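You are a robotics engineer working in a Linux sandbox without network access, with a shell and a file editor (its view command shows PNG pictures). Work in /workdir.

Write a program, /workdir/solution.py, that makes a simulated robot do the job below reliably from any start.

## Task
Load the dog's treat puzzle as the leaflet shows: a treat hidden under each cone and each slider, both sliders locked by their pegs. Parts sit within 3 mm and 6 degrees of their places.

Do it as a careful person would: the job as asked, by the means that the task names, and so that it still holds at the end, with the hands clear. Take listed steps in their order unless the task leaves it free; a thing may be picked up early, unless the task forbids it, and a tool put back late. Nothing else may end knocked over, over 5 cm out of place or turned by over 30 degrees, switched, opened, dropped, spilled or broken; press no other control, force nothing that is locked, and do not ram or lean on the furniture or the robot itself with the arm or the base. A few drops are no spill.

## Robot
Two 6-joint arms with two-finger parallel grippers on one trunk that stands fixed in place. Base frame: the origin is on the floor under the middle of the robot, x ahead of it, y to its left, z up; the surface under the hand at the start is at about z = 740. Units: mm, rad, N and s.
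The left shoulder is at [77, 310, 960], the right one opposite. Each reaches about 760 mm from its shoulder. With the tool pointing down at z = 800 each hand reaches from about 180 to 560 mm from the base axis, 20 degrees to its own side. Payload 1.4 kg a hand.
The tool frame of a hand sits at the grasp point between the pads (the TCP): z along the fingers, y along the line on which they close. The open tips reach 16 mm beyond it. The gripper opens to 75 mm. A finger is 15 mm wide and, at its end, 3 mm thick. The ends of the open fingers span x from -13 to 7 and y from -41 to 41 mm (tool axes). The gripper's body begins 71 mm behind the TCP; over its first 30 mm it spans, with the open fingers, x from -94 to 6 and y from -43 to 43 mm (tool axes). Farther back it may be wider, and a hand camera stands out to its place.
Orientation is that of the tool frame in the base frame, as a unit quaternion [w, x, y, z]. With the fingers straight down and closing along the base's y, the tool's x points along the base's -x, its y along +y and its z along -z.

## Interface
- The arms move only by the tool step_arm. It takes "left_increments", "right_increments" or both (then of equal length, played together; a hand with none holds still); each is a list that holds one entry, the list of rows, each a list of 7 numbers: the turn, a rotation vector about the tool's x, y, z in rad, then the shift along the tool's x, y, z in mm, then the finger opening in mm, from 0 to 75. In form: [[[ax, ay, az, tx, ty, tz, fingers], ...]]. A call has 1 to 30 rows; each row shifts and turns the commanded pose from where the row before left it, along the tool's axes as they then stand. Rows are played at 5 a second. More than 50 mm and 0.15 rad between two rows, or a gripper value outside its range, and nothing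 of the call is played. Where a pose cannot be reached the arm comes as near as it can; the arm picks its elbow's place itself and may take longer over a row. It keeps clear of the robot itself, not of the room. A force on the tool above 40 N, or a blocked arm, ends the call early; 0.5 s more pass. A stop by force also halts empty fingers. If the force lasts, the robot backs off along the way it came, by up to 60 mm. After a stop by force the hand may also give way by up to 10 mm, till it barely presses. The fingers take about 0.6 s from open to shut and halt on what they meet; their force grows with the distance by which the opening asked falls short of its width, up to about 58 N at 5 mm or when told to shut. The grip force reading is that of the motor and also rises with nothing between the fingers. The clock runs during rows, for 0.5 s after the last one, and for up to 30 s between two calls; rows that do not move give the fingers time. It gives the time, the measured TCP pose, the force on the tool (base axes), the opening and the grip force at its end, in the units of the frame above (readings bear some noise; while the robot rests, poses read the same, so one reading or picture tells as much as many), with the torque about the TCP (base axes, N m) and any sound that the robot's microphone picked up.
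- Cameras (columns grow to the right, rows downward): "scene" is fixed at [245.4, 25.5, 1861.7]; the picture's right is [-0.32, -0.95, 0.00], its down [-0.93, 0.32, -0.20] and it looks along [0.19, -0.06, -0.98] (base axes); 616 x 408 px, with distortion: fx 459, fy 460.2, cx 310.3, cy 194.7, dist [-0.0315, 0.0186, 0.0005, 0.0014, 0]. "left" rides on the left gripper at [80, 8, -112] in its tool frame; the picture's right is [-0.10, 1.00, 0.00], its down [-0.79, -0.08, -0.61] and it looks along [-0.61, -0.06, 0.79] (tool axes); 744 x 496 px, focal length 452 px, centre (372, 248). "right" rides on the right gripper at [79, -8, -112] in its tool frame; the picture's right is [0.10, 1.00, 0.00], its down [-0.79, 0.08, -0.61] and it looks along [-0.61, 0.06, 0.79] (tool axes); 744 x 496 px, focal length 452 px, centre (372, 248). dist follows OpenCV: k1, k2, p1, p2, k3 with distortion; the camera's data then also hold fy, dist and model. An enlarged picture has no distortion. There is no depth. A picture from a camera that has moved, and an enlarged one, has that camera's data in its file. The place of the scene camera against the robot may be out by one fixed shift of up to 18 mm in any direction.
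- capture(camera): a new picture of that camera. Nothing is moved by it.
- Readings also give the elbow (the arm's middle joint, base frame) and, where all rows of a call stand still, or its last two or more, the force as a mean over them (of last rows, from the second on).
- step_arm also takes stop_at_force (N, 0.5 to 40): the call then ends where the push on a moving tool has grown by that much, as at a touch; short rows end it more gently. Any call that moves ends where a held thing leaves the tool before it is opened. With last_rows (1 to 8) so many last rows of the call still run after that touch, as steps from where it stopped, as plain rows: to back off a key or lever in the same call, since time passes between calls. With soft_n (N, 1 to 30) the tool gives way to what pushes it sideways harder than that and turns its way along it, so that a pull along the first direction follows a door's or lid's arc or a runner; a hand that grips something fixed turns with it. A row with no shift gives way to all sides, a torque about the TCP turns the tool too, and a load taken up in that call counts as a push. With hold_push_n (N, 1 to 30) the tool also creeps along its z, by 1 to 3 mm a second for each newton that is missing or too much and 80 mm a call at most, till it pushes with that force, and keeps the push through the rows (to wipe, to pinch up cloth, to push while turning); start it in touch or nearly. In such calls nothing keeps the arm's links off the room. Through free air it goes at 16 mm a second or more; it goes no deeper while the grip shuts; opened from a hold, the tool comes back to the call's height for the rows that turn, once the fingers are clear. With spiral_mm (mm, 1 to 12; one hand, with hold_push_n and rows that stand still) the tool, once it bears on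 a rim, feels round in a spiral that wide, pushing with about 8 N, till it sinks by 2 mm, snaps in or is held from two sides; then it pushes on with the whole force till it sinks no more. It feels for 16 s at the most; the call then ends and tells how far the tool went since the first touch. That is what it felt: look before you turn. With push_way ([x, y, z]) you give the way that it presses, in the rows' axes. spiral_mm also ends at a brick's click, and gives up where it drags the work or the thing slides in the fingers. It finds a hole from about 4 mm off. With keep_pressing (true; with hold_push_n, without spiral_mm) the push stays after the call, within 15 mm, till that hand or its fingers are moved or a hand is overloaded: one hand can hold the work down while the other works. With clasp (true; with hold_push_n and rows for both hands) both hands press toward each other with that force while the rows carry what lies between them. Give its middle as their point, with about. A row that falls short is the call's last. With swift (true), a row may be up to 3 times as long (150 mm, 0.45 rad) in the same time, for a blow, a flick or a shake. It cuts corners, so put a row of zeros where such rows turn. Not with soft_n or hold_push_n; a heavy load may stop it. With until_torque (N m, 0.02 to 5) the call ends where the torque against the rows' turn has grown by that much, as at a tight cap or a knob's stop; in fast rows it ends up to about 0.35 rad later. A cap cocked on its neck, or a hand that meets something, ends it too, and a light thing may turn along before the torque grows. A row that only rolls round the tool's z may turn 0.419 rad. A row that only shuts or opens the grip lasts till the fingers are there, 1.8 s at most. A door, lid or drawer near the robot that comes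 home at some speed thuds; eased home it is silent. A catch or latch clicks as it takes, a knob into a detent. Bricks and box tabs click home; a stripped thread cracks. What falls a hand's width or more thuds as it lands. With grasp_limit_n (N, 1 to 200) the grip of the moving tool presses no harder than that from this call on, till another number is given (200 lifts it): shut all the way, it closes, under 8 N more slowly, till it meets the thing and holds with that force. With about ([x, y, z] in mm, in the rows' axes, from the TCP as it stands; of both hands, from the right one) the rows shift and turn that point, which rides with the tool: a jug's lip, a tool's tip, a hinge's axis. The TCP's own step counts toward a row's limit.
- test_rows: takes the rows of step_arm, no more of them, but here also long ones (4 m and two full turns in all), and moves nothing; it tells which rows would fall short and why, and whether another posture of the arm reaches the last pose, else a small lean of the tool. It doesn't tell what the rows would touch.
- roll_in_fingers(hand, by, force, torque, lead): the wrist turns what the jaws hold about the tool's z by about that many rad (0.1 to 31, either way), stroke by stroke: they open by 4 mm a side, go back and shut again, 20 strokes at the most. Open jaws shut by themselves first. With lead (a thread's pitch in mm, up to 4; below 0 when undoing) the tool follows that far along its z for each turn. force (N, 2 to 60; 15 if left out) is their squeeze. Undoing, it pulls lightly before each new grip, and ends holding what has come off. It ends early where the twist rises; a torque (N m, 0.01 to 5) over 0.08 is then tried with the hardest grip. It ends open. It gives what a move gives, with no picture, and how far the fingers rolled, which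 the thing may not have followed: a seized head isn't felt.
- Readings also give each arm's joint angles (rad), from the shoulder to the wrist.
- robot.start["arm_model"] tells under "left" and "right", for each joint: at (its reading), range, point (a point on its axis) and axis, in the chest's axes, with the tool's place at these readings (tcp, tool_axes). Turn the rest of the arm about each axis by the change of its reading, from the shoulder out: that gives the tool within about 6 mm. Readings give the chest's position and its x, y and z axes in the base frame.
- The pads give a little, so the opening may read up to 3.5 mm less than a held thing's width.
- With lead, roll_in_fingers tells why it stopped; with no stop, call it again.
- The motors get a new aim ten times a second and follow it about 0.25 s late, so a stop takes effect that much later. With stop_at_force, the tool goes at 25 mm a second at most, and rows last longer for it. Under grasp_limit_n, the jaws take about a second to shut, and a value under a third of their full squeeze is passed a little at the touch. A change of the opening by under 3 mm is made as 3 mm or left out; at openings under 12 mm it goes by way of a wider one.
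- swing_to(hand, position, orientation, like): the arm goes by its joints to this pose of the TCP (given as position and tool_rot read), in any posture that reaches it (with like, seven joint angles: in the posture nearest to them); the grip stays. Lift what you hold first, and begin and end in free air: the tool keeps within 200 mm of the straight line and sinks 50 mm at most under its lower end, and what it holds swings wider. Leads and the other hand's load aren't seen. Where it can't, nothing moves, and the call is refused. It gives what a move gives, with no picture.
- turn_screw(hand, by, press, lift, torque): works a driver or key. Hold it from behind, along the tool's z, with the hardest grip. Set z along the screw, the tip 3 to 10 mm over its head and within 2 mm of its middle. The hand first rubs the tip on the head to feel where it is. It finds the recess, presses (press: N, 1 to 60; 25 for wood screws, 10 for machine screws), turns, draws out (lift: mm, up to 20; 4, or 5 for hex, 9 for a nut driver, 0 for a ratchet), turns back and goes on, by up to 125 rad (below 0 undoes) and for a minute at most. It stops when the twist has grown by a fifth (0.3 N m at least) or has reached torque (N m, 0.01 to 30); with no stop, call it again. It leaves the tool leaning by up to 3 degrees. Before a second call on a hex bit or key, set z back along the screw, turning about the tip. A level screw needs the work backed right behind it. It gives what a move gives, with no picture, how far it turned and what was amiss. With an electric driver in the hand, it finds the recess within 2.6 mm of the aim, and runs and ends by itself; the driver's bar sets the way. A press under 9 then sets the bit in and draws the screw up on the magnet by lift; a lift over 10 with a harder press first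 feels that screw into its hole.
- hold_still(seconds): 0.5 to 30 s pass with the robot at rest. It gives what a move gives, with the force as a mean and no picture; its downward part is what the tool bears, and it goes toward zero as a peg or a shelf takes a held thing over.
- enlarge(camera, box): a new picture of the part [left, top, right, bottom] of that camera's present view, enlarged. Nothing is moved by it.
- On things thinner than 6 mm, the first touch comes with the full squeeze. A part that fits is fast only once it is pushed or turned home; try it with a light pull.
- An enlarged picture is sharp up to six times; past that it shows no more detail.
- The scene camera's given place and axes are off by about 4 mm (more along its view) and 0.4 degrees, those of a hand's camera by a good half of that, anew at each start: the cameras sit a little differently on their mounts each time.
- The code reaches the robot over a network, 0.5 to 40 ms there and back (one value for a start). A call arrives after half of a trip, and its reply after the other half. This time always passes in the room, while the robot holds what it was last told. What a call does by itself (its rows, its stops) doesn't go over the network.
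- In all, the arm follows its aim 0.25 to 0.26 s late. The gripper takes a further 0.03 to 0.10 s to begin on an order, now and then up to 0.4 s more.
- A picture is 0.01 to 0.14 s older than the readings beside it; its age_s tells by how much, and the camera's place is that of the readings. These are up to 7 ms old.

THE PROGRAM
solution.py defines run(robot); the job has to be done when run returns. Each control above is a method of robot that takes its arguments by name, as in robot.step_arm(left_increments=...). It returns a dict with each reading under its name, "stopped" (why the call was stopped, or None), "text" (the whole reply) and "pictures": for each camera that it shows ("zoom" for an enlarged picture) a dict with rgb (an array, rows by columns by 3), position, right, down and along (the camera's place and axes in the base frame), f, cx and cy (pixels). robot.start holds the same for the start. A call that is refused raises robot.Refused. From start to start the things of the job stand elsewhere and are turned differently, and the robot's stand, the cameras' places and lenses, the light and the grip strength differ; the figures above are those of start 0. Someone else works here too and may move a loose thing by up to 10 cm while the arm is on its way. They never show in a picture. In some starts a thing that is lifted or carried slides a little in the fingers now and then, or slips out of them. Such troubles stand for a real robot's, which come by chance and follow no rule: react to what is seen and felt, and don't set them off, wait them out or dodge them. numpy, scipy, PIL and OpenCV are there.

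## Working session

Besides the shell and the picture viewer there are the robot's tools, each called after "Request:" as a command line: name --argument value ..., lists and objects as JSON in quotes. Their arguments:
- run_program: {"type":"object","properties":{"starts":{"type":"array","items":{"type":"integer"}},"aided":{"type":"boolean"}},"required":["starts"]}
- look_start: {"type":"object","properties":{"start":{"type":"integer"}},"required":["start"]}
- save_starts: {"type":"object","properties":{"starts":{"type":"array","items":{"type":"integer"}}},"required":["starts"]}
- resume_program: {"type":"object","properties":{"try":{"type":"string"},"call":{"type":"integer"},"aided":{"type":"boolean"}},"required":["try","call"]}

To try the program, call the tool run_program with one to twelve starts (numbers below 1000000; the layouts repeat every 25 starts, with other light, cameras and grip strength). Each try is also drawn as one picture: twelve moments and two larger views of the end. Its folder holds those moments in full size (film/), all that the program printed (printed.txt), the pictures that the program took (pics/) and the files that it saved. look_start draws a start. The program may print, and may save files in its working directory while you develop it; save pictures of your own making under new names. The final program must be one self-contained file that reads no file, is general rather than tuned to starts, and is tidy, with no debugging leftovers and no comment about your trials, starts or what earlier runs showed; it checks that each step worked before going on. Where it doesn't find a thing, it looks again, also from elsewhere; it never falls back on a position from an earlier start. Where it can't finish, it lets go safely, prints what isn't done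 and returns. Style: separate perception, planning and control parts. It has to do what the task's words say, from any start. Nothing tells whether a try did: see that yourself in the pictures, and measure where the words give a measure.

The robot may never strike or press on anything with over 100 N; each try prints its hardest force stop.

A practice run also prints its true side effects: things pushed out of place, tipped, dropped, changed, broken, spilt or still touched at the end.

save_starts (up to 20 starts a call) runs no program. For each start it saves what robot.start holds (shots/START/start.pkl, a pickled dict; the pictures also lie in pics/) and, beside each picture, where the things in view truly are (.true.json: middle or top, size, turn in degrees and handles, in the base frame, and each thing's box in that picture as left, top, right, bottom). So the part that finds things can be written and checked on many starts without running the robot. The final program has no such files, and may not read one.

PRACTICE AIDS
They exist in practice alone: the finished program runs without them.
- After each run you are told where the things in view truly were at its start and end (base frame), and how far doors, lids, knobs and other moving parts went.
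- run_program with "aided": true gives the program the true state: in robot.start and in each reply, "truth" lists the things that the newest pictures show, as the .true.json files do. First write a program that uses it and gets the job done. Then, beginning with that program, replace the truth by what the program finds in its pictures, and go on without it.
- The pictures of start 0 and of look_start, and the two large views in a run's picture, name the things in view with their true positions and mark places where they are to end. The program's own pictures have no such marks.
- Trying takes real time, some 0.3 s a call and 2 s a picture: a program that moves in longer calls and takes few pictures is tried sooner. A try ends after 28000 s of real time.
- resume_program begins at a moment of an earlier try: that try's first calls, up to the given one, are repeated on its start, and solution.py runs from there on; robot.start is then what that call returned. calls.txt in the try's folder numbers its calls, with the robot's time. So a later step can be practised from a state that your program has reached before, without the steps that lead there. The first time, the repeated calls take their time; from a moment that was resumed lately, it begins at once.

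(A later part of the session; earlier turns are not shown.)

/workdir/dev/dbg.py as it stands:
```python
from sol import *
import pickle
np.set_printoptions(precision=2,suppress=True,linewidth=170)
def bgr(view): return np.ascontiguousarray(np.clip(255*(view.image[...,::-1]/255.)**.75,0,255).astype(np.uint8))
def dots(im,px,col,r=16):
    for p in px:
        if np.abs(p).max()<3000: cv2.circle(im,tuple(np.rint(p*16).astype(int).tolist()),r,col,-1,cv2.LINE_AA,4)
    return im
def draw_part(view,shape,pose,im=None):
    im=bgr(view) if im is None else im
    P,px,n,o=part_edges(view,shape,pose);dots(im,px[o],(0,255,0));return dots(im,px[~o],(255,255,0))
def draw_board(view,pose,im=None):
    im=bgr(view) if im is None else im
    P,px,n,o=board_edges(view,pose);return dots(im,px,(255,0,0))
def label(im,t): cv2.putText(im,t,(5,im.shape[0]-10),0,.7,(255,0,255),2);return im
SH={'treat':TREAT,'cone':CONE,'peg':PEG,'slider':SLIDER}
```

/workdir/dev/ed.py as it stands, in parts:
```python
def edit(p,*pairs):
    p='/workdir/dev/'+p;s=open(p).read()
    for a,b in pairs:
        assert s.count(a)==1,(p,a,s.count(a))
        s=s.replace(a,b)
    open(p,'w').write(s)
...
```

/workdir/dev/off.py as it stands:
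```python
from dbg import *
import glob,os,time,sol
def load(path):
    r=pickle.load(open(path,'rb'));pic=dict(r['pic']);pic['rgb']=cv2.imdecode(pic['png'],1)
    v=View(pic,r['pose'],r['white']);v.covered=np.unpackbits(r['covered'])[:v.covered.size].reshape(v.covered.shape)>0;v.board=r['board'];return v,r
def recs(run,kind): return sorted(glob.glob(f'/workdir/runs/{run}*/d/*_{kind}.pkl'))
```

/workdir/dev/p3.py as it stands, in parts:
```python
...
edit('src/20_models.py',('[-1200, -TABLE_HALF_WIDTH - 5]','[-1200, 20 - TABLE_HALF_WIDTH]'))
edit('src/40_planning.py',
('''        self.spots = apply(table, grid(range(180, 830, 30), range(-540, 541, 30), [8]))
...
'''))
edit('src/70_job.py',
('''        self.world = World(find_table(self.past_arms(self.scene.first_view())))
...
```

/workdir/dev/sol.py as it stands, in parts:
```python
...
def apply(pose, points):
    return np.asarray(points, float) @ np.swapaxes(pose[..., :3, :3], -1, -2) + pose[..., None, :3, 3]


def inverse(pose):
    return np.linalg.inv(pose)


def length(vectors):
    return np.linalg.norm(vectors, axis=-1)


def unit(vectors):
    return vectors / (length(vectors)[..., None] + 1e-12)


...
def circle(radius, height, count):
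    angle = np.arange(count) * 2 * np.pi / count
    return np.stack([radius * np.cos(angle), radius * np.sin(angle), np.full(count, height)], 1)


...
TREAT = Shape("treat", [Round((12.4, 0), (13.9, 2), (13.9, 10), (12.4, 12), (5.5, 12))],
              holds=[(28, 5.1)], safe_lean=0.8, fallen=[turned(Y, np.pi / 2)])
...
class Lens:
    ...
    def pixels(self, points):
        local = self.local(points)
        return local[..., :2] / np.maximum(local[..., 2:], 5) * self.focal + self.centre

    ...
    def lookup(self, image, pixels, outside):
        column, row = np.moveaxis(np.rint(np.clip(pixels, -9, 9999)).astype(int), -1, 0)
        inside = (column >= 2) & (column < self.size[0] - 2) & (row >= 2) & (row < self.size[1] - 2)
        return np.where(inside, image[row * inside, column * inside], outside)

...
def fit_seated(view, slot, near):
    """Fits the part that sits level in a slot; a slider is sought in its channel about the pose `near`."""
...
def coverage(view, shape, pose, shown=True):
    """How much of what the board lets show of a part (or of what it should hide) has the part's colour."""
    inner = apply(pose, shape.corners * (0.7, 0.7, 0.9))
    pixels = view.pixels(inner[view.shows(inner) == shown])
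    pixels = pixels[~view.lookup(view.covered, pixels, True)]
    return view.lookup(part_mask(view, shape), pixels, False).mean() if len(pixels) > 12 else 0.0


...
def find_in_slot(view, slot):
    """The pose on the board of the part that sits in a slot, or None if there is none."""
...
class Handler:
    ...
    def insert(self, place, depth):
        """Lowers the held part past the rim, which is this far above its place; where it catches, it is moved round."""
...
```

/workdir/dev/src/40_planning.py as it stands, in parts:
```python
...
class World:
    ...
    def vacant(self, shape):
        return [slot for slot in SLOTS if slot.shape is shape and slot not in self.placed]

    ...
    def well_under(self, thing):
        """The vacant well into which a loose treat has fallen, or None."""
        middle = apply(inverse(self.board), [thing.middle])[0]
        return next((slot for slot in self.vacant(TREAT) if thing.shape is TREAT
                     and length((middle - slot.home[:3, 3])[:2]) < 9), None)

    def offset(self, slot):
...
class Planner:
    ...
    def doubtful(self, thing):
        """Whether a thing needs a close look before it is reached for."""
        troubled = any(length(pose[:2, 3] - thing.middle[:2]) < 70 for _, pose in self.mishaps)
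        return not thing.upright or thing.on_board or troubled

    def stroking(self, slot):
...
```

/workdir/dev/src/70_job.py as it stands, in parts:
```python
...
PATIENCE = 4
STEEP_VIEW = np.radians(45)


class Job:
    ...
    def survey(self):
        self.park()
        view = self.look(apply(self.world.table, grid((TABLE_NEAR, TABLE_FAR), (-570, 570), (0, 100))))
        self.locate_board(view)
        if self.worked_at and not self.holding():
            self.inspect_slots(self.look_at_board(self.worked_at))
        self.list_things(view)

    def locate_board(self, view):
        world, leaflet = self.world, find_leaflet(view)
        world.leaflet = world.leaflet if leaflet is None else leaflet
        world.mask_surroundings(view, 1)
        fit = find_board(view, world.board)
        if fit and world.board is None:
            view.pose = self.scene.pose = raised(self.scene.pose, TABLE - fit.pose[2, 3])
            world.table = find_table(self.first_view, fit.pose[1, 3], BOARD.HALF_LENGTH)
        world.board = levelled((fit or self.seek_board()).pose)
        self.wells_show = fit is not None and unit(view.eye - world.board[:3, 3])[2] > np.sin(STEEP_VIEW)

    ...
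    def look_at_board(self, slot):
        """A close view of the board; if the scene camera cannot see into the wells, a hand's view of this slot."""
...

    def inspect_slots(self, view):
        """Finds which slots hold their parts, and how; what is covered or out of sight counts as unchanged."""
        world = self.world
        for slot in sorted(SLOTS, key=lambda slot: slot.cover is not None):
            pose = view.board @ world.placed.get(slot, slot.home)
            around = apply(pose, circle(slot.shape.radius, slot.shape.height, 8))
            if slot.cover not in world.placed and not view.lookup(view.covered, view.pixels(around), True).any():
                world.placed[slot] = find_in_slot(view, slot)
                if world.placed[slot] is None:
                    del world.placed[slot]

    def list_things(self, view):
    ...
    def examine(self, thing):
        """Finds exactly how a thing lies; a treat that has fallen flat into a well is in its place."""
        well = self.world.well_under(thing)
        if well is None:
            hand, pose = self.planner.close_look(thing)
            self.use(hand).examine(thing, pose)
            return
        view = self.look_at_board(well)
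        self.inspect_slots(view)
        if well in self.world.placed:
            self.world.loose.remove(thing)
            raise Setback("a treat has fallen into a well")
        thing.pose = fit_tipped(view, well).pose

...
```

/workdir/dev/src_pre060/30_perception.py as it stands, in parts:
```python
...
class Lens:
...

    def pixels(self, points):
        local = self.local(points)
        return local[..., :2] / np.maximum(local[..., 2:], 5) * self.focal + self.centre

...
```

```bash
cd /workdir/dev; sed -n '575,700p' ../runs/064_start47/log.txt | grep -E "seated|SURVEY|LOOK_AR|board" | cut -c1-150 | head -90; ls ../runs/064_start47/d | awk -F_ '$1>=490 && $1<=525' | tr '\n' ' '
```

```text
[493]  refind board 247/265 [ 0.28  0.19  0.13 -0.85  1.42 -0.8 ]
[494]  seated hand slider 131/168 score 129 cov 0.96 [47.32 50.69 21.96] 0.1
[494]  seated hand peg 135/148 score 127 cov 0.89 [89.93 50.93  8.33] -0.0
[494]  seated hand treat 53/84 score 44 cov 0.63 [-99.18 -52.88   8.31] 0.0
[494]  seated hand treat 104/122 score 104 cov 0.75 [ 94.68 -50.53   8.3 ] -0.0
[494] SURVEY board [473.39 -41.32] -178.2 [('p', 529, -194), ('c', 468, -276), ('c', 550, 375), ('c', 505, 144)] placed t[-0.3 -0.5] t[-0.3  0. ] t[-0
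[497] LOOK_AROUND left [494. 300. 900.] [('p', 529, -194, 740), ('c', 468, -276, 740), ('c', 550, 375, 740), ('c', 505, 144, 740)]
[499] LOOK_AROUND left [320. 300. 900.] [('p', 529, -194, 740), ('c', 468, -276, 740), ('c', 550, 375, 740), ('c', 505, 144, 740)]
[503] LOOK_AROUND right [308.91  55.53 900.  ] [('p', 529, -194, 740), ('c', 468, -276, 740), ('c', 550, 375, 740), ('c', 505, 144, 740)]
[506] LOOK_AROUND left [610. 300. 900.] [('p', 529, -194, 740), ('c', 468, -276, 740), ('c', 550, 375, 740), ('c', 505, 144, 740)]
[508] LOOK_AROUND left [308.91 -55.53 900.  ] [('p', 529, -194, 740), ('c', 468, -276, 740), ('c', 550, 375, 740), ('c', 505, 144, 740)]
[511] LOOK_AROUND right [ 312.55 -361.8   900.  ] [('p', 529, -194, 740), ('c', 468, -276, 740), ('c', 550, 375, 740), ('c', 505, 144, 740)]
[514] LOOK_AROUND left [320. 300. 900.] [('p', 529, -194, 740), ('c', 468, -276, 740), ('c', 550, 375, 740), ('c', 505, 144, 740)]
[516] LOOK_AROUND left [299.07  90.32 900.  ] [('p', 529, -194, 740), ('c', 468, -276, 740), ('c', 550, 375, 740), ('c', 505, 144, 740), ('t', 581, -1
[524]  refind board 308/336 [-0.21  0.07  0.07 -2.02  0.6  -1.71]
[525]  seated hand peg 131/145 score 124 cov 0.85 [89.95 50.78  8.32] 0.0
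[525]  seated hand treat 94/109 score 94 cov 0.73 [ -0.51 -50.55   8.31] 0.0
[525]  seated hand treat 124/139 score 123 cov 0.90 [ 94.78 -50.44   8.32] 0.0
[525] SURVEY board [473.39 -41.33] -178.2 [('p', 529, -194), ('c', 468, -276), ('c', 550, 375), ('c', 505, 144), ('t', 581, -1)] placed t[-0.2 -0.4] t
[536]   held [ 7.99 -0.02 43.94] ax [-0.26  0.   -0.97] on board [ -40.61 -177.75   20.52] axis [-0.24  0.44] yaw 178.4
[538]   held [ 7.94 -0.03 43.99] ax [-0.25  0.   -0.97] on board [ 107.02 -194.33   23.19] axis [-0.28 -0.1 ] yaw -162.0
[550]  refind board 248/270 [ 0.3   0.17  0.12 -1.12  1.23 -0.53]
[551]  seated hand slider 136/168 score 129 cov 0.96 [47.34 50.69 21.97] 0.2
[551]  seated hand peg 139/148 score 129 cov 0.90 [89.95 50.96  8.33] -0.0
[551]  seated hand treat 47/83 score 43 cov 0.61 [-99.56 -52.43   8.31] 0.0
[551]  seated hand treat 103/122 score 102 cov 0.75 [ 94.65 -50.49   8.3 ] -0.0
[551] SURVEY board [473.38 -41.3 ] -178.2 [('p', 529, -194), ('c', 468, -276), ('c', 363, 147), ('c', 550, 375), ('t', 581, -1)] placed t[-0.3 -0.5] t
[558]  refind board 193/215 [ 0.05  0.17  0.17 -2.85  0.58 -0.24]
[559]  seated hand slider 134/178 score 129 cov 0.94 [47.26 50.77 21.99] 0.3
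[559]  seated hand peg 136/140 score 122 cov 0.88 [89.79 50.87  8.32] 0.0
[559]  seated hand treat 136/148 score 134 cov 0.89 [ 94.75 -50.41   8.31] -0.0
[559] SURVEY board [473.39 -41.3 ] -178.2 [('p', 529, -194), ('c', 468, -276), ('c', 363, 147), ('c', 550, 375), ('t', 581, -1)] placed t[-0.3 -0.4] t
[566]  refind board 299/334 [-0.28  0.12  0.06 -2.47  0.24 -2.05]
[567]  seated hand peg 132/145 score 125 cov 0.84 [89.92 50.76  8.33] 0.0
[567]  seated hand treat 96/111 score 95 cov 0.74 [ -0.51 -50.55   8.31] 0.0
[567]  seated hand treat 126/140 score 124 cov 0.90 [ 94.77 -50.47   8.31] -0.0
[567] SURVEY board [473.39 -41.31] -178.2 [('p', 530, -193), ('c', 468, -276), ('c', 363, 147), ('c', 550, 375), ('t', 581, -1)] placed t[-0.2 -0.5] t
[576]  refind board 216/247 [-0.29  0.03  0.15 -0.15 -1.51  1.46]
[577]  seated hand slider 118/147 score 113 cov 0.98 [47.45 50.72 22.01] -0.2
[577]  seated hand peg 151/155 score 132 cov 0.92 [89.8  50.31  8.3 ] -0.0
[577] SURVEY board [473.4  -41.32] -178.2 [('p', 529, -194), ('c', 468, -276), ('c', 363, 147), ('c', 550, 375), ('t', 581, -1)] placed t[-0.2 -0.5] t
[587]  refind board 297/328 [-0.44 -0.03  0.1  -0.04 -0.94  3.06]
[588]  seated hand slider 124/165 score 110 cov 0.86 [47.22 50.57 22.  ] 0.0
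[588]  seated hand peg 132/150 score 123 cov 0.94 [89.86 50.36  8.31] 0.0
[588]  seated hand treat 89/102 score 89 cov 0.68 [ -0.73 -50.59   8.28] 0.0
[588]  seated hand treat 137/149 score 133 cov 0.88 [ 94.85 -50.51   8.31] 0.0
[588] SURVEY board [473.38 -41.31] -178.2 [('p', 529, -194), ('c', 468, -276), ('c', 363, 147), ('c', 550, 375), ('t', 581, -1)] placed t[-0.1 -0.5] t
[596]  refind board 336/367 [-0.15  0.11 -0.02 -1.24 -0.   -1.66]
[597]  seated hand slider 130/148 score 128 cov 0.92 [-47.64  50.47  21.96] 0.1
[597]  seated hand peg 135/147 score 133 cov 0.92 [89.86 50.98  8.32] 0.0
[597]  seated hand treat 64/82 score 66 cov 0.59 [-94.95 -48.78   8.29] -0.0
[597]  seated hand treat 92/105 score 92 cov 0.73 [ 94.75 -50.44   8.29] -0.0
[597] SURVEY board [473.39 -41.31] -178.2 [('p', 530, -193), ('c', 468, -276), ('c', 363, 147), ('c', 550, 375)] placed t[-0.3 -0.4] t[-0.3  0. ] t[-0
0491_scene.jpg 0491_scene.pkl 0493_board.jpg 0493_refind.pkl 0494_seathand.jpg 0494_seathand.pkl 0522_scene.jpg 0522_scene.pkl 0524_board.jpg 0524_refind.pkl 0525_seathand.jpg 0525_seathand.pkl 
```

```bash
cd /workdir/dev; cat > /tmp/t2.py <<'EOF'
import sys; sys.path.insert(0,'/workdir/dev')
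from off import *
# all hand views used for slot inspection: elevation and fit for each treat slot
import re
for run in ('064_start47',):
  for p in recs(run,'seathand'):
    v,r=load(p)
    if v.focal>1500: continue
    o=[]
    for s in SLOTS:
        if s.shape is not TREAT or 'cone' not in s.name: continue
        pose=v.board@s.home
        around=apply(pose,circle(14,12,8))
        if v.lookup(v.covered,v.pixels(around),True).any(): continue
        el=np.degrees(np.arcsin(unit(v.eye-pose[:3,3])[2]))
        c=coverage(v,TREAT,pose)
        if c<0.25: continue
        f=fit_seated(v,s,s.home);b=inverse(v.board)@f.pose
        o.append(f"{s.name[-6:]} el{el:.0f} d{length(v.eye-pose[:3,3]):.0f} sh{f.share:.2f} cov{coverage(v,TREAT,f.pose):.2f} {(b-s.home)[:2,3].round(1)}")
    print(p[-18:-13],int(v.focal),' | '.join(o))
EOF
python3 /tmp/t2.py; grep -l "seated hand peg" ../runs/06*/log.txt ../runs/059*/log.txt
```

```text
/0096 1019 cone 3 el53 d251 sh0.93 cov0.83 [0.9 2. ]
/0168 1022 cone 3 el53 d251 sh0.93 cov0.87 [-0.2 -0.5]
/0215 1033 
/0249 1121 cone 2 el52 d252 sh0.90 cov0.90 [-0.5 -0.7]
/0293 1172 
/0335 1144 cone 1 el41 d265 sh0.85 cov0.82 [0.1 1.3]
/0369 1024 
/0392 712 cone 2 el42 d308 sh0.81 cov0.80 [-0.5 -0.5]
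/0434 1115 
/0457 678 cone 1 el46 d284 sh0.84 cov0.82 [0.2 1.3]
/0494 645 cone 1 el30 d415 sh0.63 cov0.63 [-4.2 -2.9] | cone 3 el42 d304 sh0.85 cov0.75 [-0.3 -0.5]
/0525 715 cone 2 el40 d374 sh0.86 cov0.73 [-0.5 -0.6] | cone 3 el48 d322 sh0.89 cov0.90 [-0.2 -0.4]
/0551 650 cone 1 el30 d414 sh0.57 cov0.61 [-4.6 -2.4] | cone 3 el42 d304 sh0.84 cov0.75 [-0.3 -0.5]
/0559 607 cone 3 el51 d290 sh0.92 cov0.89 [-0.3 -0.4]
/0567 720 cone 2 el40 d375 sh0.86 cov0.74 [-0.5 -0.5] | cone 3 el49 d324 sh0.90 cov0.90 [-0.2 -0.5]
/0577 653 
/0588 611 cone 2 el39 d320 sh0.87 cov0.68 [-0.7 -0.6] | cone 3 el52 d252 sh0.92 cov0.88 [-0.1 -0.5]
/0597 689 cone 1 el34 d438 sh0.78 cov0.59 [0.  1.2] | cone 3 el40 d379 sh0.88 cov0.73 [-0.3 -0.4]
/0635 646 cone 1 el44 d294 sh0.88 cov0.81 [0.1 1.3] | cone 2 el50 d267 sh0.89 cov0.90 [-0.7 -0.4]
/0670 703 cone 1 el36 d407 sh0.86 cov0.55 [0.4 1.4] | cone 2 el45 d337 sh0.85 cov0.80 [-0.6 -0.5]
/0705 663 cone 1 el34 d309 sh0.84 cov0.62 [0.3 1.3] | cone 2 el48 d237 sh0.27 cov0.18 [-2.8 -1.2]
/0746 653 cone 1 el46 d248 sh0.28 cov0.31 [ 0.9 -0.2]
../runs/064_start38/log.txt
../runs/064_start47/log.txt
../runs/059_start38/log.txt
```

View /workdir/runs/064_start47/d/0494_seathand.jpg

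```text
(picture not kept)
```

```bash
cd /workdir/dev; cat > /tmp/e1.py <<'EOF'
import sys; sys.path.insert(0,'/workdir/dev')
from ed import edit
edit('src/70_job.py',
("STEEP_VIEW = np.radians(45)\n","STEEP_VIEW, FLAT_VIEW = np.radians([45, 38])\n"),
("self.inspect_slots(self.look_at_board(self.worked_at))","self.inspect_slots(self.worked_at)"),
("unit(view.eye - world.board[:3, 3])[2] > np.sin(STEEP_VIEW)","view.elevation(world.board[:3, 3]) > STEEP_VIEW"),
('''    def inspect_slots(self, view):
        """Finds which slots hold their parts, and how; what is covered or out of sight counts as unchanged."""
        world = self.world
''','''    def inspect_slots(self, chief):
        """Finds how this slot is filled, and the others that show plainly beside it; returns the view."""
        world, view = self.world, self.look_at_board(chief)
'''),
('''            if slot.cover not in world.placed and not view.lookup(view.covered, view.pixels(around), True).any():
                world.placed[slot] = find_in_slot(view, slot)
                if world.placed[slot] is None:
                    del world.placed[slot]
''','''            covered = slot.cover in world.placed or view.lookup(view.covered, view.pixels(around), True).any()
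            if not covered and (slot is chief or view.elevation(pose[:3, 3]) > FLAT_VIEW):
                world.placed[slot] = find_in_slot(view, slot)
                if world.placed[slot] is None:
                    del world.placed[slot]
        return view
'''),
('''        view = self.look_at_board(well)
        self.inspect_slots(view)
''','''        view = self.inspect_slots(well)
'''))
edit('src/30_perception.py',
('''    def pixels(self, points):
''','''    def elevation(self, point):
        return np.arcsin(unit(self.eye - point)[2])

    def pixels(self, points):
'''))
edit('src/40_planning.py',
('''        middle = apply(inverse(self.board), [thing.middle])[0]
        return next((slot for slot in self.vacant(TREAT) if thing.shape is TREAT
                     and length((middle - slot.home[:3, 3])[:2]) < 9), None)
''','''        middle, doubt = apply(inverse(self.board), [thing.middle])[0], 9 if thing.on_board else 28
        return next((slot for slot in self.vacant(TREAT) if thing.shape is TREAT
                     and length((middle - slot.home[:3, 3])[:2]) < doubt), None)
'''),
("        return not thing.upright or thing.on_board or troubled\n",
 "        return not thing.upright or thing.on_board or troubled or self.world.well_under(thing) is not None\n"))
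EOF
python3 /tmp/e1.py && python3 build.py e2 && python3 lint.py; for s in 38 62 63 64 68 46; do echo == $s; grep -n -B3 -A6 "SETBACK" ../runs/064_start$s/log.txt | grep -v "step " | cut -c1-210 | head -24; done
```

```text
used once: ['run']
unused in edges {'_eye'}
2493 lines; over 120: 0 max 120
== 38
431-[324] PICK
433-[326]  slide [ 0.    0.   36.   -1.72  7.66  8.07] 0.84
434:[326] SETBACK the slider is not where it should be
438-[333]  fit board 177/497 [-0.02 -0.17  0.27  3.3  -5.59  0.  ]
439-[333]  fit board 422/475 [-0.05  0.24  0.95  6.04 -5.41 -0.01]
440-[333]  fit board 175/498 [-0.04 -0.02 -0.33  0.35 -2.32  0.  ]
== 62
30-[46] PICK
32-[48]  slide [ 0.    0.    0.   12.72 23.53 15.84] 0.0
33:[48] SETBACK the treat is not where it should be
37-[55] SURVEY board [ 497.32 -171.16] 161.6 [('t', 413, 211), ('t', 421, 138), ('t', 275, -311), ('t', 583, 314), ('t', 397, -355), ('s', 705, 97), ('s', 653, -384), ('p', 604, 130), ('p', 564, -420), ('c', 49
38-[55] TRANSFER ('right', 'treat', array([ 396.78, -355.05,  740.  ]), 'tilt', 10, 'treat under cone 2', np.float64(0.2))
--
454-[399]  fit peg 164/181 [-0.01 -0.06  0.01  0.08  0.09  0.34] at [ 560.32 -423.42  740.45]
456-[401]   TEXT stopped in row 7 (right hand): the held thing left the tool; the commanded pose is now the measured one
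457:[401] SETBACK the right arm's move ended early (stopped in row 7 (right hand): the held thing left the tool; the commanded pose is now the measured one)
462-[411]  seated scene slider 156/163 score 147 cov 0.97 [-47.81  49.2   21.99] -0.1
463-[411]  seated scene slider 174/179 score 161 cov 1.00 [47.41 50.7  22.01] -0.1
== 63
38-[56] PICK
40-[58]  slide [ 0.    0.    0.   14.05  7.97 16.03] 0.07
41:[58] SETBACK the treat is not where it should be
45-[65] SURVEY board [ 423.03 -174.76] -175.6 [('t', 342, -347), ('t', 422, -429), ('t/90', 366, 31), ('t', 430, -13), ('t/90', 361, 190), ('s', 592, -523), ('s', 606, 15), ('p', 580, -368), ('p', 609, 105), ('
== 64
769-[662]   held [30.58  0.11 30.66] ax [-0.8 -0.  -0.6] on board [ 128.86 -406.08   23.26] axis [0.52 0.38] yaw -16.0
770-[662] SET_DOWN
771-[663]   TEXT stopped in row 11 (right hand): the held thing left the tool; the commanded pose is now the measured one
772:[663] SETBACK the right arm's move ended early (stopped in row 11 (right hand): the held thing left the tool; the commanded pose is now the measured one)
775-[673]  seated scene slider 164/178 score 157 cov 1.00 [-47.48  50.51  22.  ] 0.4
776-[673]  seated scene peg 125/133 score 122 cov 0.92 [-90.45  50.13   8.3 ] 0.0
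777-[673]  seated scene slider 152/162 score 148 cov 0.99 [48.35 49.91 22.  ] -0.1
778-[673]  seated scene peg 118/139 score 114 cov 0.77 [90.11 49.63  8.3 ] 0.0
== 68
191-[182] PICK
193-[185]  slide [ 0.    0.    0.   26.29  5.5  14.82] 0.0
194:[185] SETBACK the treat is not where it should be
198-[197]  seated scene treat 163/177 score 165 cov 1.00 [-94.64 -49.99   8.3 ] -0.0
199-[197]  seated scene treat 162/176 score 163 cov 1.00 [ -0.24 -50.     8.3 ] 0.0
200-[197] SURVEY board [ 510.83 -239.04] -6.3 [('t', 332, -86), ('t', 508, -392), ('t', 497, 93), ('s', 629, -436), ('s', 579, -48), ('p', 565, -403), ('p', 524, 182), ('c', 539, -517), ('c', 525, 33), ('c', 62
== 46
685-[560]  refind board 200/202 [-0.47  0.1  -0.11  0.   -3.39  0.93]
686-[561]  fit cone 60/152 [ 0.04  0.21 -0.01  0.54 -0.83 -0.85] at [ 359.47 -142.93  824.3 ]
687:[561] SETBACK the cone has shifted in the fingers
688-[561] PLACE
690-[563]  refind board 199/208 [-0.43  0.07  0.02  0.86 -2.97  0.86]
691-[564]  fit cone 155/168 [ 0.14  0.06  0.    0.    0.02 -0.08] at [ 360.07 -141.78  823.63]
692-[564]   held [13.1  -0.09 49.66] ax [-0.32  0.   -0.95] on board [-95.11 -47.54  82.19] axis [-0.29 -0.71] yaw -70.2
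693-[564] ALIGN
```

```bash
cd /workdir/dev; ls ../runs/064_start47/ ../runs/064_start47/film | head -40; cat acc.py; tail -3 ../runs/064_start47/printed.txt
```

```text
../runs/064_start47/:
calls.txt
d
film
film.png
log.txt
pics
printed.txt
solution.py
state

../runs/064_start47/film:
00_0s.png
01_44s.png
02_93s.png
03_125s.png
04_184s.png
05_259s.png
06_360s.png
07_512s.png
08_712s.png
09_836s.png
10_983s.png
11_1139s.png
import sys,glob,re,numpy as np
H={'treat':[(-48,50),(48,50),(-95,-50),(0,-50),(95,-50)],'slider':[(-48,50),(48,50)],'peg':[(-90,50),(90,50)],'cone':[(-95,-50),(0,-50),(95,-50)]}
for run in sorted(glob.glob(f'/workdir/runs/{sys.argv[1]}_*')):
    last={}
    for l in open(run+'/log.txt'):
        if 'TRUTH' not in l: continue
        for n,v,t in re.findall(r'(treat|slider|peg|cone) \[([^\]]*)\] t(\d+)',l):
            p=np.array(v.split(),float);d=np.linalg.norm(np.array(H[n])-p[:2],axis=1)
            if d.min()<10: last[n,d.argmin()]=(d.min(),p[2],int(t))
    F=[np.linalg.norm(np.array(m.split(),float)) for m in re.findall(r'F=\[([^\]]*)\]',open(run+'/log.txt').read())]
    print(run[-8:],' '.join(f"{k[0][0]}{v[0]:.1f}"+(f'/t{v[2]}' if v[2]>1 else '') for k,v in sorted(last.items(),key=lambda x:x[0][0],reverse=True)),'maxF',round(max(F)))
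Looking again: no treat is within reach.
Looking again: no treat is within reach.
The puzzle is loaded.
```

Request:
run_program --starts '[72,73,87,88,89,90,91,92,93,95,96,97]'

```text
start 72: the program ran to its end; ended at 762 s after 558 calls; force stops 0; side effects: none; picture: runs/065_start72/film.png
truly, at the start (base frame, mm): puzzle board middle [469.0, -55.0, 756.0], turned -178.0 degrees; round dog treat middle [375.0, 163.0, 746.0], turned 105.0 degrees; round dog treat middle [545.0, 251.0, 746.0], turned 81.0 degrees; round dog treat middle [452.0, 286.0, 746.0], turned -5.0 degrees; round dog treat middle [360.0, -219.0, 746.0], turned -17.0 degrees; round dog treat middle [362.0, -275.0, 746.0], turned 169.0 degrees; puzzle cone middle [505.0, 121.0, 764.0], turned -111.0 degrees; puzzle cone middle [549.0, 357.0, 764.0], turned -111.0 degrees; puzzle cone middle [465.0, -290.0, 764.0], turned -148.0 degrees; puzzle slider middle [606.0, 104.0, 756.0], turned 32.0 degrees; locking peg middle [607.0, 196.0, 765.0], turned -168.0 degrees; puzzle slider middle [606.0, -273.0, 756.0], turned -91.0 degrees; locking peg middle [517.0, -217.0, 765.0], turned -13.0 degrees
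truly, at the end (base frame, mm): puzzle board middle [469.0, -55.0, 756.0], turned -178.0 degrees; round dog treat middle [562.0, -4.0, 754.0], turned 102.0 degrees; puzzle cone middle [468.0, -5.0, 786.0], turned -169.0 degrees; puzzle cone middle [372.0, -7.0, 786.0], turned 140.0 degrees; puzzle cone middle [562.0, -2.0, 786.0], turned -156.0 degrees; puzzle slider middle [423.0, -106.0, 778.0], turned 2.0 degrees; locking peg middle [380.0, -107.0, 773.0], turned -166.0 degrees; puzzle slider middle [518.0, -103.0, 778.0], turned 2.0 degrees; locking peg middle [560.0, -102.0, 773.0], turned 28.0 degrees
The puzzle is loaded.

start 73: the program ran to its end; ended at 920 s after 679 calls; force stops 0; side effects: none; picture: runs/065_start73/film.png
truly, at the start (base frame, mm): puzzle board middle [527.0, -97.0, 756.0], turned -167.0 degrees; round dog treat middle [344.0, 80.0, 746.0], turned -164.0 degrees; round dog treat middle [349.0, 150.0, 746.0], turned 107.0 degrees; round dog treat middle [373.0, 234.0, 746.0], turned -5.0 degrees; round dog treat middle [268.0, -176.0, 746.0], turned -130.0 degrees; round dog treat middle [444.0, -273.0, 746.0], turned 62.0 degrees; puzzle cone middle [513.0, 97.0, 764.0], turned 170.0 degrees; puzzle cone middle [474.0, 225.0, 764.0], turned 160.0 degrees; puzzle cone middle [490.0, -458.0, 764.0], turned -84.0 degrees; puzzle slider middle [557.0, 186.0, 756.0], turned 145.0 degrees; locking peg middle [661.0, 113.0, 765.0], turned -3.0 degrees; puzzle slider middle [624.0, -369.0, 756.0], turned 69.0 degrees; locking peg middle [615.0, -296.0, 765.0], turned 157.0 degrees
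truly, at the end (base frame, mm): puzzle board middle [527.0, -97.0, 756.0], turned -167.0 degrees; round dog treat middle [608.0, -28.0, 754.0], turned 14.0 degrees; puzzle cone middle [607.0, -28.0, 786.0], turned 162.0 degrees; puzzle cone middle [422.0, -69.0, 786.0], turned -158.0 degrees; puzzle cone middle [515.0, -48.0, 786.0], turned -48.0 degrees; puzzle slider middle [584.0, -134.0, 778.0], turned 13.0 degrees; locking peg middle [450.0, -166.0, 773.0], turned -21.0 degrees; puzzle slider middle [492.0, -157.0, 778.0], turned 13.0 degrees; locking peg middle [626.0, -126.0, 773.0], turned -161.0 degrees
Looking again: the treat is not where it should be.
The puzzle is loaded.

start 87: the program ran to its end; ended at 839 s after 602 calls; force stops 0; side effects: none; picture: runs/065_start87/film.png
truly, at the start (base frame, mm): puzzle board middle [504.0, -181.0, 756.0], turned 162.0 degrees; round dog treat middle [426.0, 129.0, 746.0], turned 75.0 degrees; round dog treat middle [417.0, 202.0, 746.0], turned 32.0 degrees; round dog treat middle [587.0, 305.0, 746.0], turned -118.0 degrees; round dog treat middle [495.0, -380.0, 746.0], turned -135.0 degrees; round dog treat middle [280.0, -322.0, 746.0], turned 164.0 degrees; puzzle cone middle [561.0, 17.0, 764.0], turned -68.0 degrees; puzzle cone middle [495.0, 106.0, 764.0], turned -65.0 degrees; puzzle cone middle [491.0, -488.0, 764.0], turned -69.0 degrees; puzzle slider middle [711.0, 88.0, 756.0], turned -65.0 degrees; locking peg middle [607.0, 122.0, 765.0], turned -25.0 degrees; puzzle slider middle [661.0, -394.0, 756.0], turned -171.0 degrees; locking peg middle [569.0, -428.0, 765.0], turned 6.0 degrees
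truly, at the end (base frame, mm): puzzle board middle [504.0, -181.0, 756.0], turned 162.0 degrees; puzzle cone middle [609.0, -164.0, 786.0], turned -97.0 degrees; puzzle cone middle [430.0, -104.0, 786.0], turned -114.0 degrees; puzzle cone middle [519.0, -133.0, 786.0], turned -88.0 degrees; puzzle slider middle [443.0, -214.0, 778.0], turned 162.0 degrees; locking peg middle [403.0, -201.0, 773.0], turned -43.0 degrees; puzzle slider middle [533.0, -243.0, 778.0], turned 162.0 degrees; locking peg middle [573.0, -256.0, 773.0], turned 28.0 degrees
The puzzle is loaded.

start 88: the program ran to its end; ended at 929 s after 658 calls; force stops 0; side effects: none; picture: runs/065_start88/film.png
truly, at the start (base frame, mm): puzzle board middle [425.0, -189.0, 756.0], turned -176.0 degrees; round dog treat middle [371.0, 18.0, 746.0], turned -103.0 degrees; round dog treat middle [432.0, -29.0, 746.0], turned -23.0 degrees; round dog treat middle [366.0, 179.0, 746.0], turned 31.0 degrees; round dog treat middle [343.0, -361.0, 746.0], turned 4.0 degrees; round dog treat middle [367.0, -459.0, 746.0], turned 76.0 degrees; puzzle cone middle [491.0, 37.0, 764.0], turned -112.0 degrees; puzzle cone middle [510.0, 132.0, 764.0], turned -85.0 degrees; puzzle cone middle [477.0, -460.0, 764.0], turned 155.0 degrees; puzzle slider middle [609.0, 0.0, 756.0], turned 117.0 degrees; locking peg middle [611.0, 88.0, 765.0], turned 69.0 degrees; puzzle slider middle [593.0, -539.0, 756.0], turned -79.0 degrees; locking peg middle [578.0, -384.0, 765.0], turned -176.0 degrees
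truly, at the end (base frame, mm): puzzle board middle [425.0, -189.0, 756.0], turned -176.0 degrees; round dog treat middle [422.0, -139.0, 754.0], turned -80.0 degrees; puzzle cone middle [422.0, -139.0, 786.0], turned 162.0 degrees; puzzle cone middle [327.0, -146.0, 786.0], turned -161.0 degrees; puzzle cone middle [516.0, -132.0, 786.0], turned 139.0 degrees; puzzle slider middle [381.0, -242.0, 778.0], turned -176.0 degrees; locking peg middle [338.0, -245.0, 773.0], turned 33.0 degrees; puzzle slider middle [477.0, -235.0, 778.0], turned 5.0 degrees; locking peg middle [519.0, -231.0, 773.0], turned -124.0 degrees
The puzzle is loaded.

start 89: the program ran to its end; ended at 1090 s after 748 calls; force stops 0; side effects: none; picture: runs/065_start89/film.png
truly, at the start (base frame, mm): puzzle board middle [455.0, -148.0, 756.0], turned 16.0 degrees; round dog treat middle [367.0, 71.0, 746.0], turned -33.0 degrees; round dog treat middle [451.0, 75.0, 746.0], turned -116.0 degrees; round dog treat middle [481.0, 232.0, 746.0], turned -105.0 degrees; round dog treat middle [395.0, -406.0, 746.0], turned -121.0 degrees; round dog treat middle [475.0, -460.0, 746.0], turned -138.0 degrees; puzzle cone middle [520.0, 50.0, 764.0], turned 172.0 degrees; puzzle cone middle [565.0, 127.0, 764.0], turned -20.0 degrees; puzzle cone middle [696.0, -497.0, 764.0], turned 3.0 degrees; puzzle slider middle [651.0, 49.0, 756.0], turned 81.0 degrees; locking peg middle [733.0, 190.0, 765.0], turned -118.0 degrees; puzzle slider middle [722.0, -376.0, 756.0], turned 29.0 degrees; locking peg middle [447.0, -352.0, 765.0], turned 13.0 degrees
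truly, at the end (base frame, mm): puzzle board middle [455.0, -148.0, 756.0], turned 16.0 degrees; round dog treat middle [469.0, -196.0, 754.0], turned -125.0 degrees; puzzle cone middle [560.0, -171.0, 786.0], turned -172.0 degrees; puzzle cone middle [377.0, -223.0, 786.0], turned -73.0 degrees; puzzle cone middle [469.0, -197.0, 786.0], turned 133.0 degrees; puzzle slider middle [396.0, -113.0, 778.0], turned 16.0 degrees; locking peg middle [529.0, -76.0, 773.0], turned -142.0 degrees; puzzle slider middle [488.0, -87.0, 778.0], turned 14.0 degrees; locking peg middle [355.0, -125.0, 773.0], turned 28.0 degrees
The puzzle is loaded.

start 90: the program ran to its end; ended at 855 s after 662 calls; force stops 0; side effects: none; picture: runs/065_start90/film.png
truly, at the start (base frame, mm): puzzle board middle [505.0, -49.0, 756.0], turned 3.0 degrees; round dog treat middle [365.0, 161.0, 746.0], turned -166.0 degrees; round dog treat middle [410.0, 222.0, 746.0], turned -111.0 degrees; round dog treat middle [312.0, 151.0, 746.0], turned -80.0 degrees; round dog treat middle [461.0, -277.0, 746.0], turned -19.0 degrees; round dog treat middle [539.0, -381.0, 746.0], turned 137.0 degrees; puzzle cone middle [490.0, 160.0, 764.0], turned -55.0 degrees; puzzle cone middle [513.0, 292.0, 764.0], turned 47.0 degrees; puzzle cone middle [608.0, -442.0, 764.0], turned -121.0 degrees; puzzle slider middle [636.0, 162.0, 756.0], turned 6.0 degrees; locking peg middle [649.0, 264.0, 765.0], turned 20.0 degrees; puzzle slider middle [646.0, -228.0, 756.0], turned -62.0 degrees; locking peg middle [561.0, -260.0, 765.0], turned -3.0 degrees
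truly, at the end (base frame, mm): puzzle board middle [505.0, -49.0, 756.0], turned 3.0 degrees; puzzle cone middle [412.0, -103.0, 786.0], turned -112.0 degrees; puzzle cone middle [508.0, -99.0, 786.0], turned 10.0 degrees; puzzle cone middle [603.0, -95.0, 786.0], turned -99.0 degrees; puzzle slider middle [552.0, 2.0, 778.0], turned 2.0 degrees; locking peg middle [592.0, 5.0, 773.0], turned -8.0 degrees; puzzle slider middle [456.0, -2.0, 778.0], turned 3.0 degrees; locking peg middle [413.0, -3.0, 773.0], turned -11.0 degrees
Looking again: the slider has shifted in the fingers.
The puzzle is loaded.

start 91: the program ran to its end; ended at 840 s after 631 calls; force stops 0; side effects: none; picture: runs/065_start91/film.png
truly, at the start (base frame, mm): puzzle board middle [533.0, -160.0, 756.0], turned 174.0 degrees; round dog treat middle [307.0, -56.0, 746.0], turned 160.0 degrees; round dog treat middle [376.0, 188.0, 746.0], turned -74.0 degrees; round dog treat middle [590.0, 175.0, 746.0], turned 146.0 degrees; round dog treat middle [328.0, -358.0, 746.0], turned -149.0 degrees; round dog treat middle [389.0, -358.0, 746.0], turned -94.0 degrees; puzzle cone middle [565.0, 17.0, 764.0], turned -152.0 degrees; puzzle cone middle [493.0, 145.0, 764.0], turned 57.0 degrees; puzzle cone middle [440.0, -447.0, 764.0], turned -19.0 degrees; puzzle slider middle [680.0, 15.0, 756.0], turned 155.0 degrees; locking peg middle [669.0, 141.0, 765.0], turned 82.0 degrees; puzzle slider middle [572.0, -339.0, 756.0], turned 23.0 degrees; locking peg middle [481.0, -356.0, 765.0], turned -108.0 degrees
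truly, at the end (base frame, mm): puzzle board middle [533.0, -160.0, 756.0], turned 174.0 degrees; puzzle cone middle [632.0, -122.0, 786.0], turned -149.0 degrees; puzzle cone middle [445.0, -99.0, 786.0], turned 0.0 degrees; puzzle cone middle [539.0, -110.0, 786.0], turned -23.0 degrees; puzzle slider middle [480.0, -205.0, 778.0], turned -6.0 degrees; locking peg middle [438.0, -200.0, 773.0], turned 45.0 degrees; puzzle slider middle [576.0, -215.0, 778.0], turned -7.0 degrees; locking peg middle [617.0, -220.0, 773.0], turned -85.0 degrees
Looking again: the cone has shifted in the fingers.
The puzzle is loaded.

start 92: the program ran to its end; ended at 866 s after 606 calls; force stops 0; side effects: none; picture: runs/065_start92/film.png
truly, at the start (base frame, mm): puzzle board middle [498.0, -145.0, 756.0], turned 21.0 degrees; round dog treat middle [265.0, 14.0, 746.0], turned -35.0 degrees; round dog treat middle [368.0, 100.0, 746.0], turned -90.0 degrees; round dog treat middle [301.0, 243.0, 746.0], turned 86.0 degrees; round dog treat middle [460.0, -332.0, 746.0], turned 168.0 degrees; round dog treat middle [347.0, -508.0, 746.0], turned -30.0 degrees; puzzle cone middle [513.0, 57.0, 764.0], turned -113.0 degrees; puzzle cone middle [503.0, 143.0, 764.0], turned -179.0 degrees; puzzle cone middle [535.0, -480.0, 764.0], turned -47.0 degrees; puzzle slider middle [605.0, 56.0, 756.0], turned -162.0 degrees; locking peg middle [584.0, 151.0, 765.0], turned -5.0 degrees; puzzle slider middle [659.0, -398.0, 756.0], turned 23.0 degrees; locking peg middle [498.0, -390.0, 765.0], turned -118.0 degrees
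truly, at the end (base frame, mm): puzzle board middle [498.0, -145.0, 756.0], turned 21.0 degrees; round dog treat middle [428.0, -225.0, 754.0], turned 23.0 degrees; puzzle cone middle [428.0, -225.0, 786.0], turned 148.0 degrees; puzzle cone middle [606.0, -159.0, 786.0], turned 102.0 degrees; puzzle cone middle [516.0, -192.0, 786.0], turned -36.0 degrees; puzzle slider middle [436.0, -115.0, 778.0], turned -159.0 degrees; locking peg middle [397.0, -131.0, 773.0], turned 16.0 degrees; puzzle slider middle [527.0, -81.0, 778.0], turned 22.0 degrees; locking peg middle [565.0, -66.0, 773.0], turned 32.0 degrees
Looking again: the treat is not where it should be.
The puzzle is loaded.

start 93: the program ran to its end; ended at 917 s after 644 calls; force stops 0; side effects: none; picture: runs/065_start93/film.png
truly, at the start (base frame, mm): puzzle board middle [499.0, -245.0, 756.0], turned -6.0 degrees; round dog treat middle [393.0, -87.0, 746.0], turned -134.0 degrees; round dog treat middle [263.0, -7.0, 746.0], turned -170.0 degrees; round dog treat middle [483.0, 86.0, 746.0], turned 123.0 degrees; round dog treat middle [495.0, -399.0, 746.0], turned 28.0 degrees; round dog treat middle [456.0, -490.0, 746.0], turned 133.0 degrees; puzzle cone middle [512.0, 27.0, 764.0], turned -90.0 degrees; puzzle cone middle [614.0, 99.0, 764.0], turned -173.0 degrees; puzzle cone middle [526.0, -521.0, 764.0], turned 18.0 degrees; puzzle slider middle [566.0, -55.0, 756.0], turned 37.0 degrees; locking peg middle [510.0, 175.0, 765.0], turned -105.0 degrees; puzzle slider middle [617.0, -442.0, 756.0], turned -105.0 degrees; locking peg middle [554.0, -409.0, 765.0], turned -77.0 degrees
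truly, at the end (base frame, mm): puzzle board middle [499.0, -245.0, 756.0], turned -6.0 degrees; puzzle cone middle [588.0, -305.0, 786.0], turned -97.0 degrees; puzzle cone middle [493.0, -295.0, 786.0], turned -116.0 degrees; puzzle cone middle [399.0, -284.0, 786.0], turned 92.0 degrees; puzzle slider middle [553.0, -200.0, 778.0], turned -5.0 degrees; locking peg middle [415.0, -185.0, 773.0], turned -151.0 degrees; puzzle slider middle [457.0, -190.0, 778.0], turned 175.0 degrees; locking peg middle [595.0, -205.0, 773.0], turned -44.0 degrees
Looking again: the cone has shifted in the fingers.
The puzzle is loaded.

start 95: the program ran to its end; ended at 1019 s after 706 calls; force stops 0; side effects: none; picture: runs/065_start95/film.png
truly, at the start (base frame, mm): puzzle board middle [517.0, -208.0, 756.0], turned 86.0 degrees; round dog treat middle [330.0, -50.0, 746.0], turned -13.0 degrees; round dog treat middle [506.0, 108.0, 746.0], turned -71.0 degrees; round dog treat middle [344.0, 55.0, 746.0], turned -106.0 degrees; round dog treat middle [343.0, -330.0, 746.0], turned -20.0 degrees; round dog treat middle [357.0, -465.0, 746.0], turned -128.0 degrees; puzzle cone middle [553.0, 18.0, 764.0], turned -137.0 degrees; puzzle cone middle [592.0, 122.0, 764.0], turned 14.0 degrees; puzzle cone middle [477.0, -487.0, 764.0], turned 146.0 degrees; puzzle slider middle [680.0, 69.0, 756.0], turned -179.0 degrees; locking peg middle [535.0, 197.0, 765.0], turned -100.0 degrees; puzzle slider middle [608.0, -474.0, 756.0], turned 7.0 degrees; locking peg middle [475.0, -410.0, 765.0], turned 152.0 degrees; flower block middle [415.0, 765.0, 749.0], turned -90.0 degrees
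truly, at the end (base frame, mm): puzzle board middle [517.0, -208.0, 756.0], turned 86.0 degrees; puzzle cone middle [572.0, -116.0, 786.0], turned -110.0 degrees; puzzle cone middle [566.0, -212.0, 786.0], turned -167.0 degrees; puzzle cone middle [560.0, -307.0, 786.0], turned 173.0 degrees; puzzle slider middle [464.0, -253.0, 778.0], turned 87.0 degrees; locking peg middle [473.0, -116.0, 773.0], turned -73.0 degrees; puzzle slider middle [470.0, -158.0, 778.0], turned 87.0 degrees; locking peg middle [461.0, -295.0, 773.0], turned 169.0 degrees
Looking again: the treat is not where it should be.
The puzzle is loaded.

start 96: the program ran to its end; ended at 818 s after 617 calls; force stops 0; side effects: none; picture: runs/065_start96/film.png
truly, at the start (base frame, mm): puzzle board middle [433.0, -73.0, 756.0], turned 11.0 degrees; round dog treat middle [480.0, 178.0, 746.0], turned 107.0 degrees; round dog treat middle [362.0, 227.0, 746.0], turned 45.0 degrees; round dog treat middle [374.0, 344.0, 746.0], turned 42.0 degrees; round dog treat middle [410.0, -312.0, 746.0], turned 29.0 degrees; round dog treat middle [298.0, -337.0, 746.0], turned -105.0 degrees; puzzle cone middle [454.0, 112.0, 764.0], turned -77.0 degrees; puzzle cone middle [446.0, 277.0, 764.0], turned -152.0 degrees; puzzle cone middle [673.0, -445.0, 764.0], turned 143.0 degrees; puzzle slider middle [642.0, 156.0, 756.0], turned 12.0 degrees; locking peg middle [552.0, 205.0, 765.0], turned 93.0 degrees; puzzle slider middle [606.0, -289.0, 756.0], turned -75.0 degrees; locking peg middle [513.0, -286.0, 765.0], turned -119.0 degrees
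truly, at the end (base frame, mm): puzzle board middle [433.0, -73.0, 756.0], turned 11.0 degrees; round dog treat middle [536.0, -104.0, 754.0], turned -20.0 degrees; puzzle cone middle [348.0, -140.0, 786.0], turned -136.0 degrees; puzzle cone middle [443.0, -121.0, 786.0], turned 109.0 degrees; puzzle cone middle [536.0, -103.0, 786.0], turned -167.0 degrees; puzzle slider middle [471.0, -15.0, 778.0], turned 12.0 degrees; locking peg middle [336.0, -41.0, 773.0], turned 113.0 degrees; puzzle slider middle [377.0, -33.0, 778.0], turned 10.0 degrees; locking peg middle [512.0, -6.0, 773.0], turned -69.0 degrees
The puzzle is loaded.

start 97: the program ran to its end; ended at 763 s after 540 calls; force stops 0; side effects: none; picture: runs/065_start97/film.png
truly, at the start (base frame, mm): puzzle board middle [469.0, -55.0, 756.0], turned -178.0 degrees; round dog treat middle [375.0, 163.0, 746.0], turned 105.0 degrees; round dog treat middle [545.0, 251.0, 746.0], turned 81.0 degrees; round dog treat middle [452.0, 286.0, 746.0], turned -5.0 degrees; round dog treat middle [360.0, -219.0, 746.0], turned -17.0 degrees; round dog treat middle [362.0, -275.0, 746.0], turned 169.0 degrees; puzzle cone middle [505.0, 121.0, 764.0], turned -111.0 degrees; puzzle cone middle [549.0, 357.0, 764.0], turned -111.0 degrees; puzzle cone middle [465.0, -290.0, 764.0], turned -148.0 degrees; puzzle slider middle [606.0, 104.0, 756.0], turned 32.0 degrees; locking peg middle [607.0, 196.0, 765.0], turned -168.0 degrees; puzzle slider middle [606.0, -273.0, 756.0], turned -91.0 degrees; locking peg middle [517.0, -217.0, 765.0], turned -13.0 degrees
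truly, at the end (base frame, mm): puzzle board middle [469.0, -55.0, 756.0], turned -178.0 degrees; round dog treat middle [562.0, -1.0, 754.0], turned 107.0 degrees; puzzle cone middle [466.0, -5.0, 786.0], turned -169.0 degrees; puzzle cone middle [372.0, -7.0, 786.0], turned 140.0 degrees; puzzle cone middle [563.0, -3.0, 786.0], turned -155.0 degrees; puzzle slider middle [423.0, -107.0, 778.0], turned 2.0 degrees; locking peg middle [381.0, -107.0, 773.0], turned -176.0 degrees; puzzle slider middle [518.0, -104.0, 778.0], turned 3.0 degrees; locking peg middle [560.0, -102.0, 773.0], turned 29.0 degrees
The puzzle is loaded.
```

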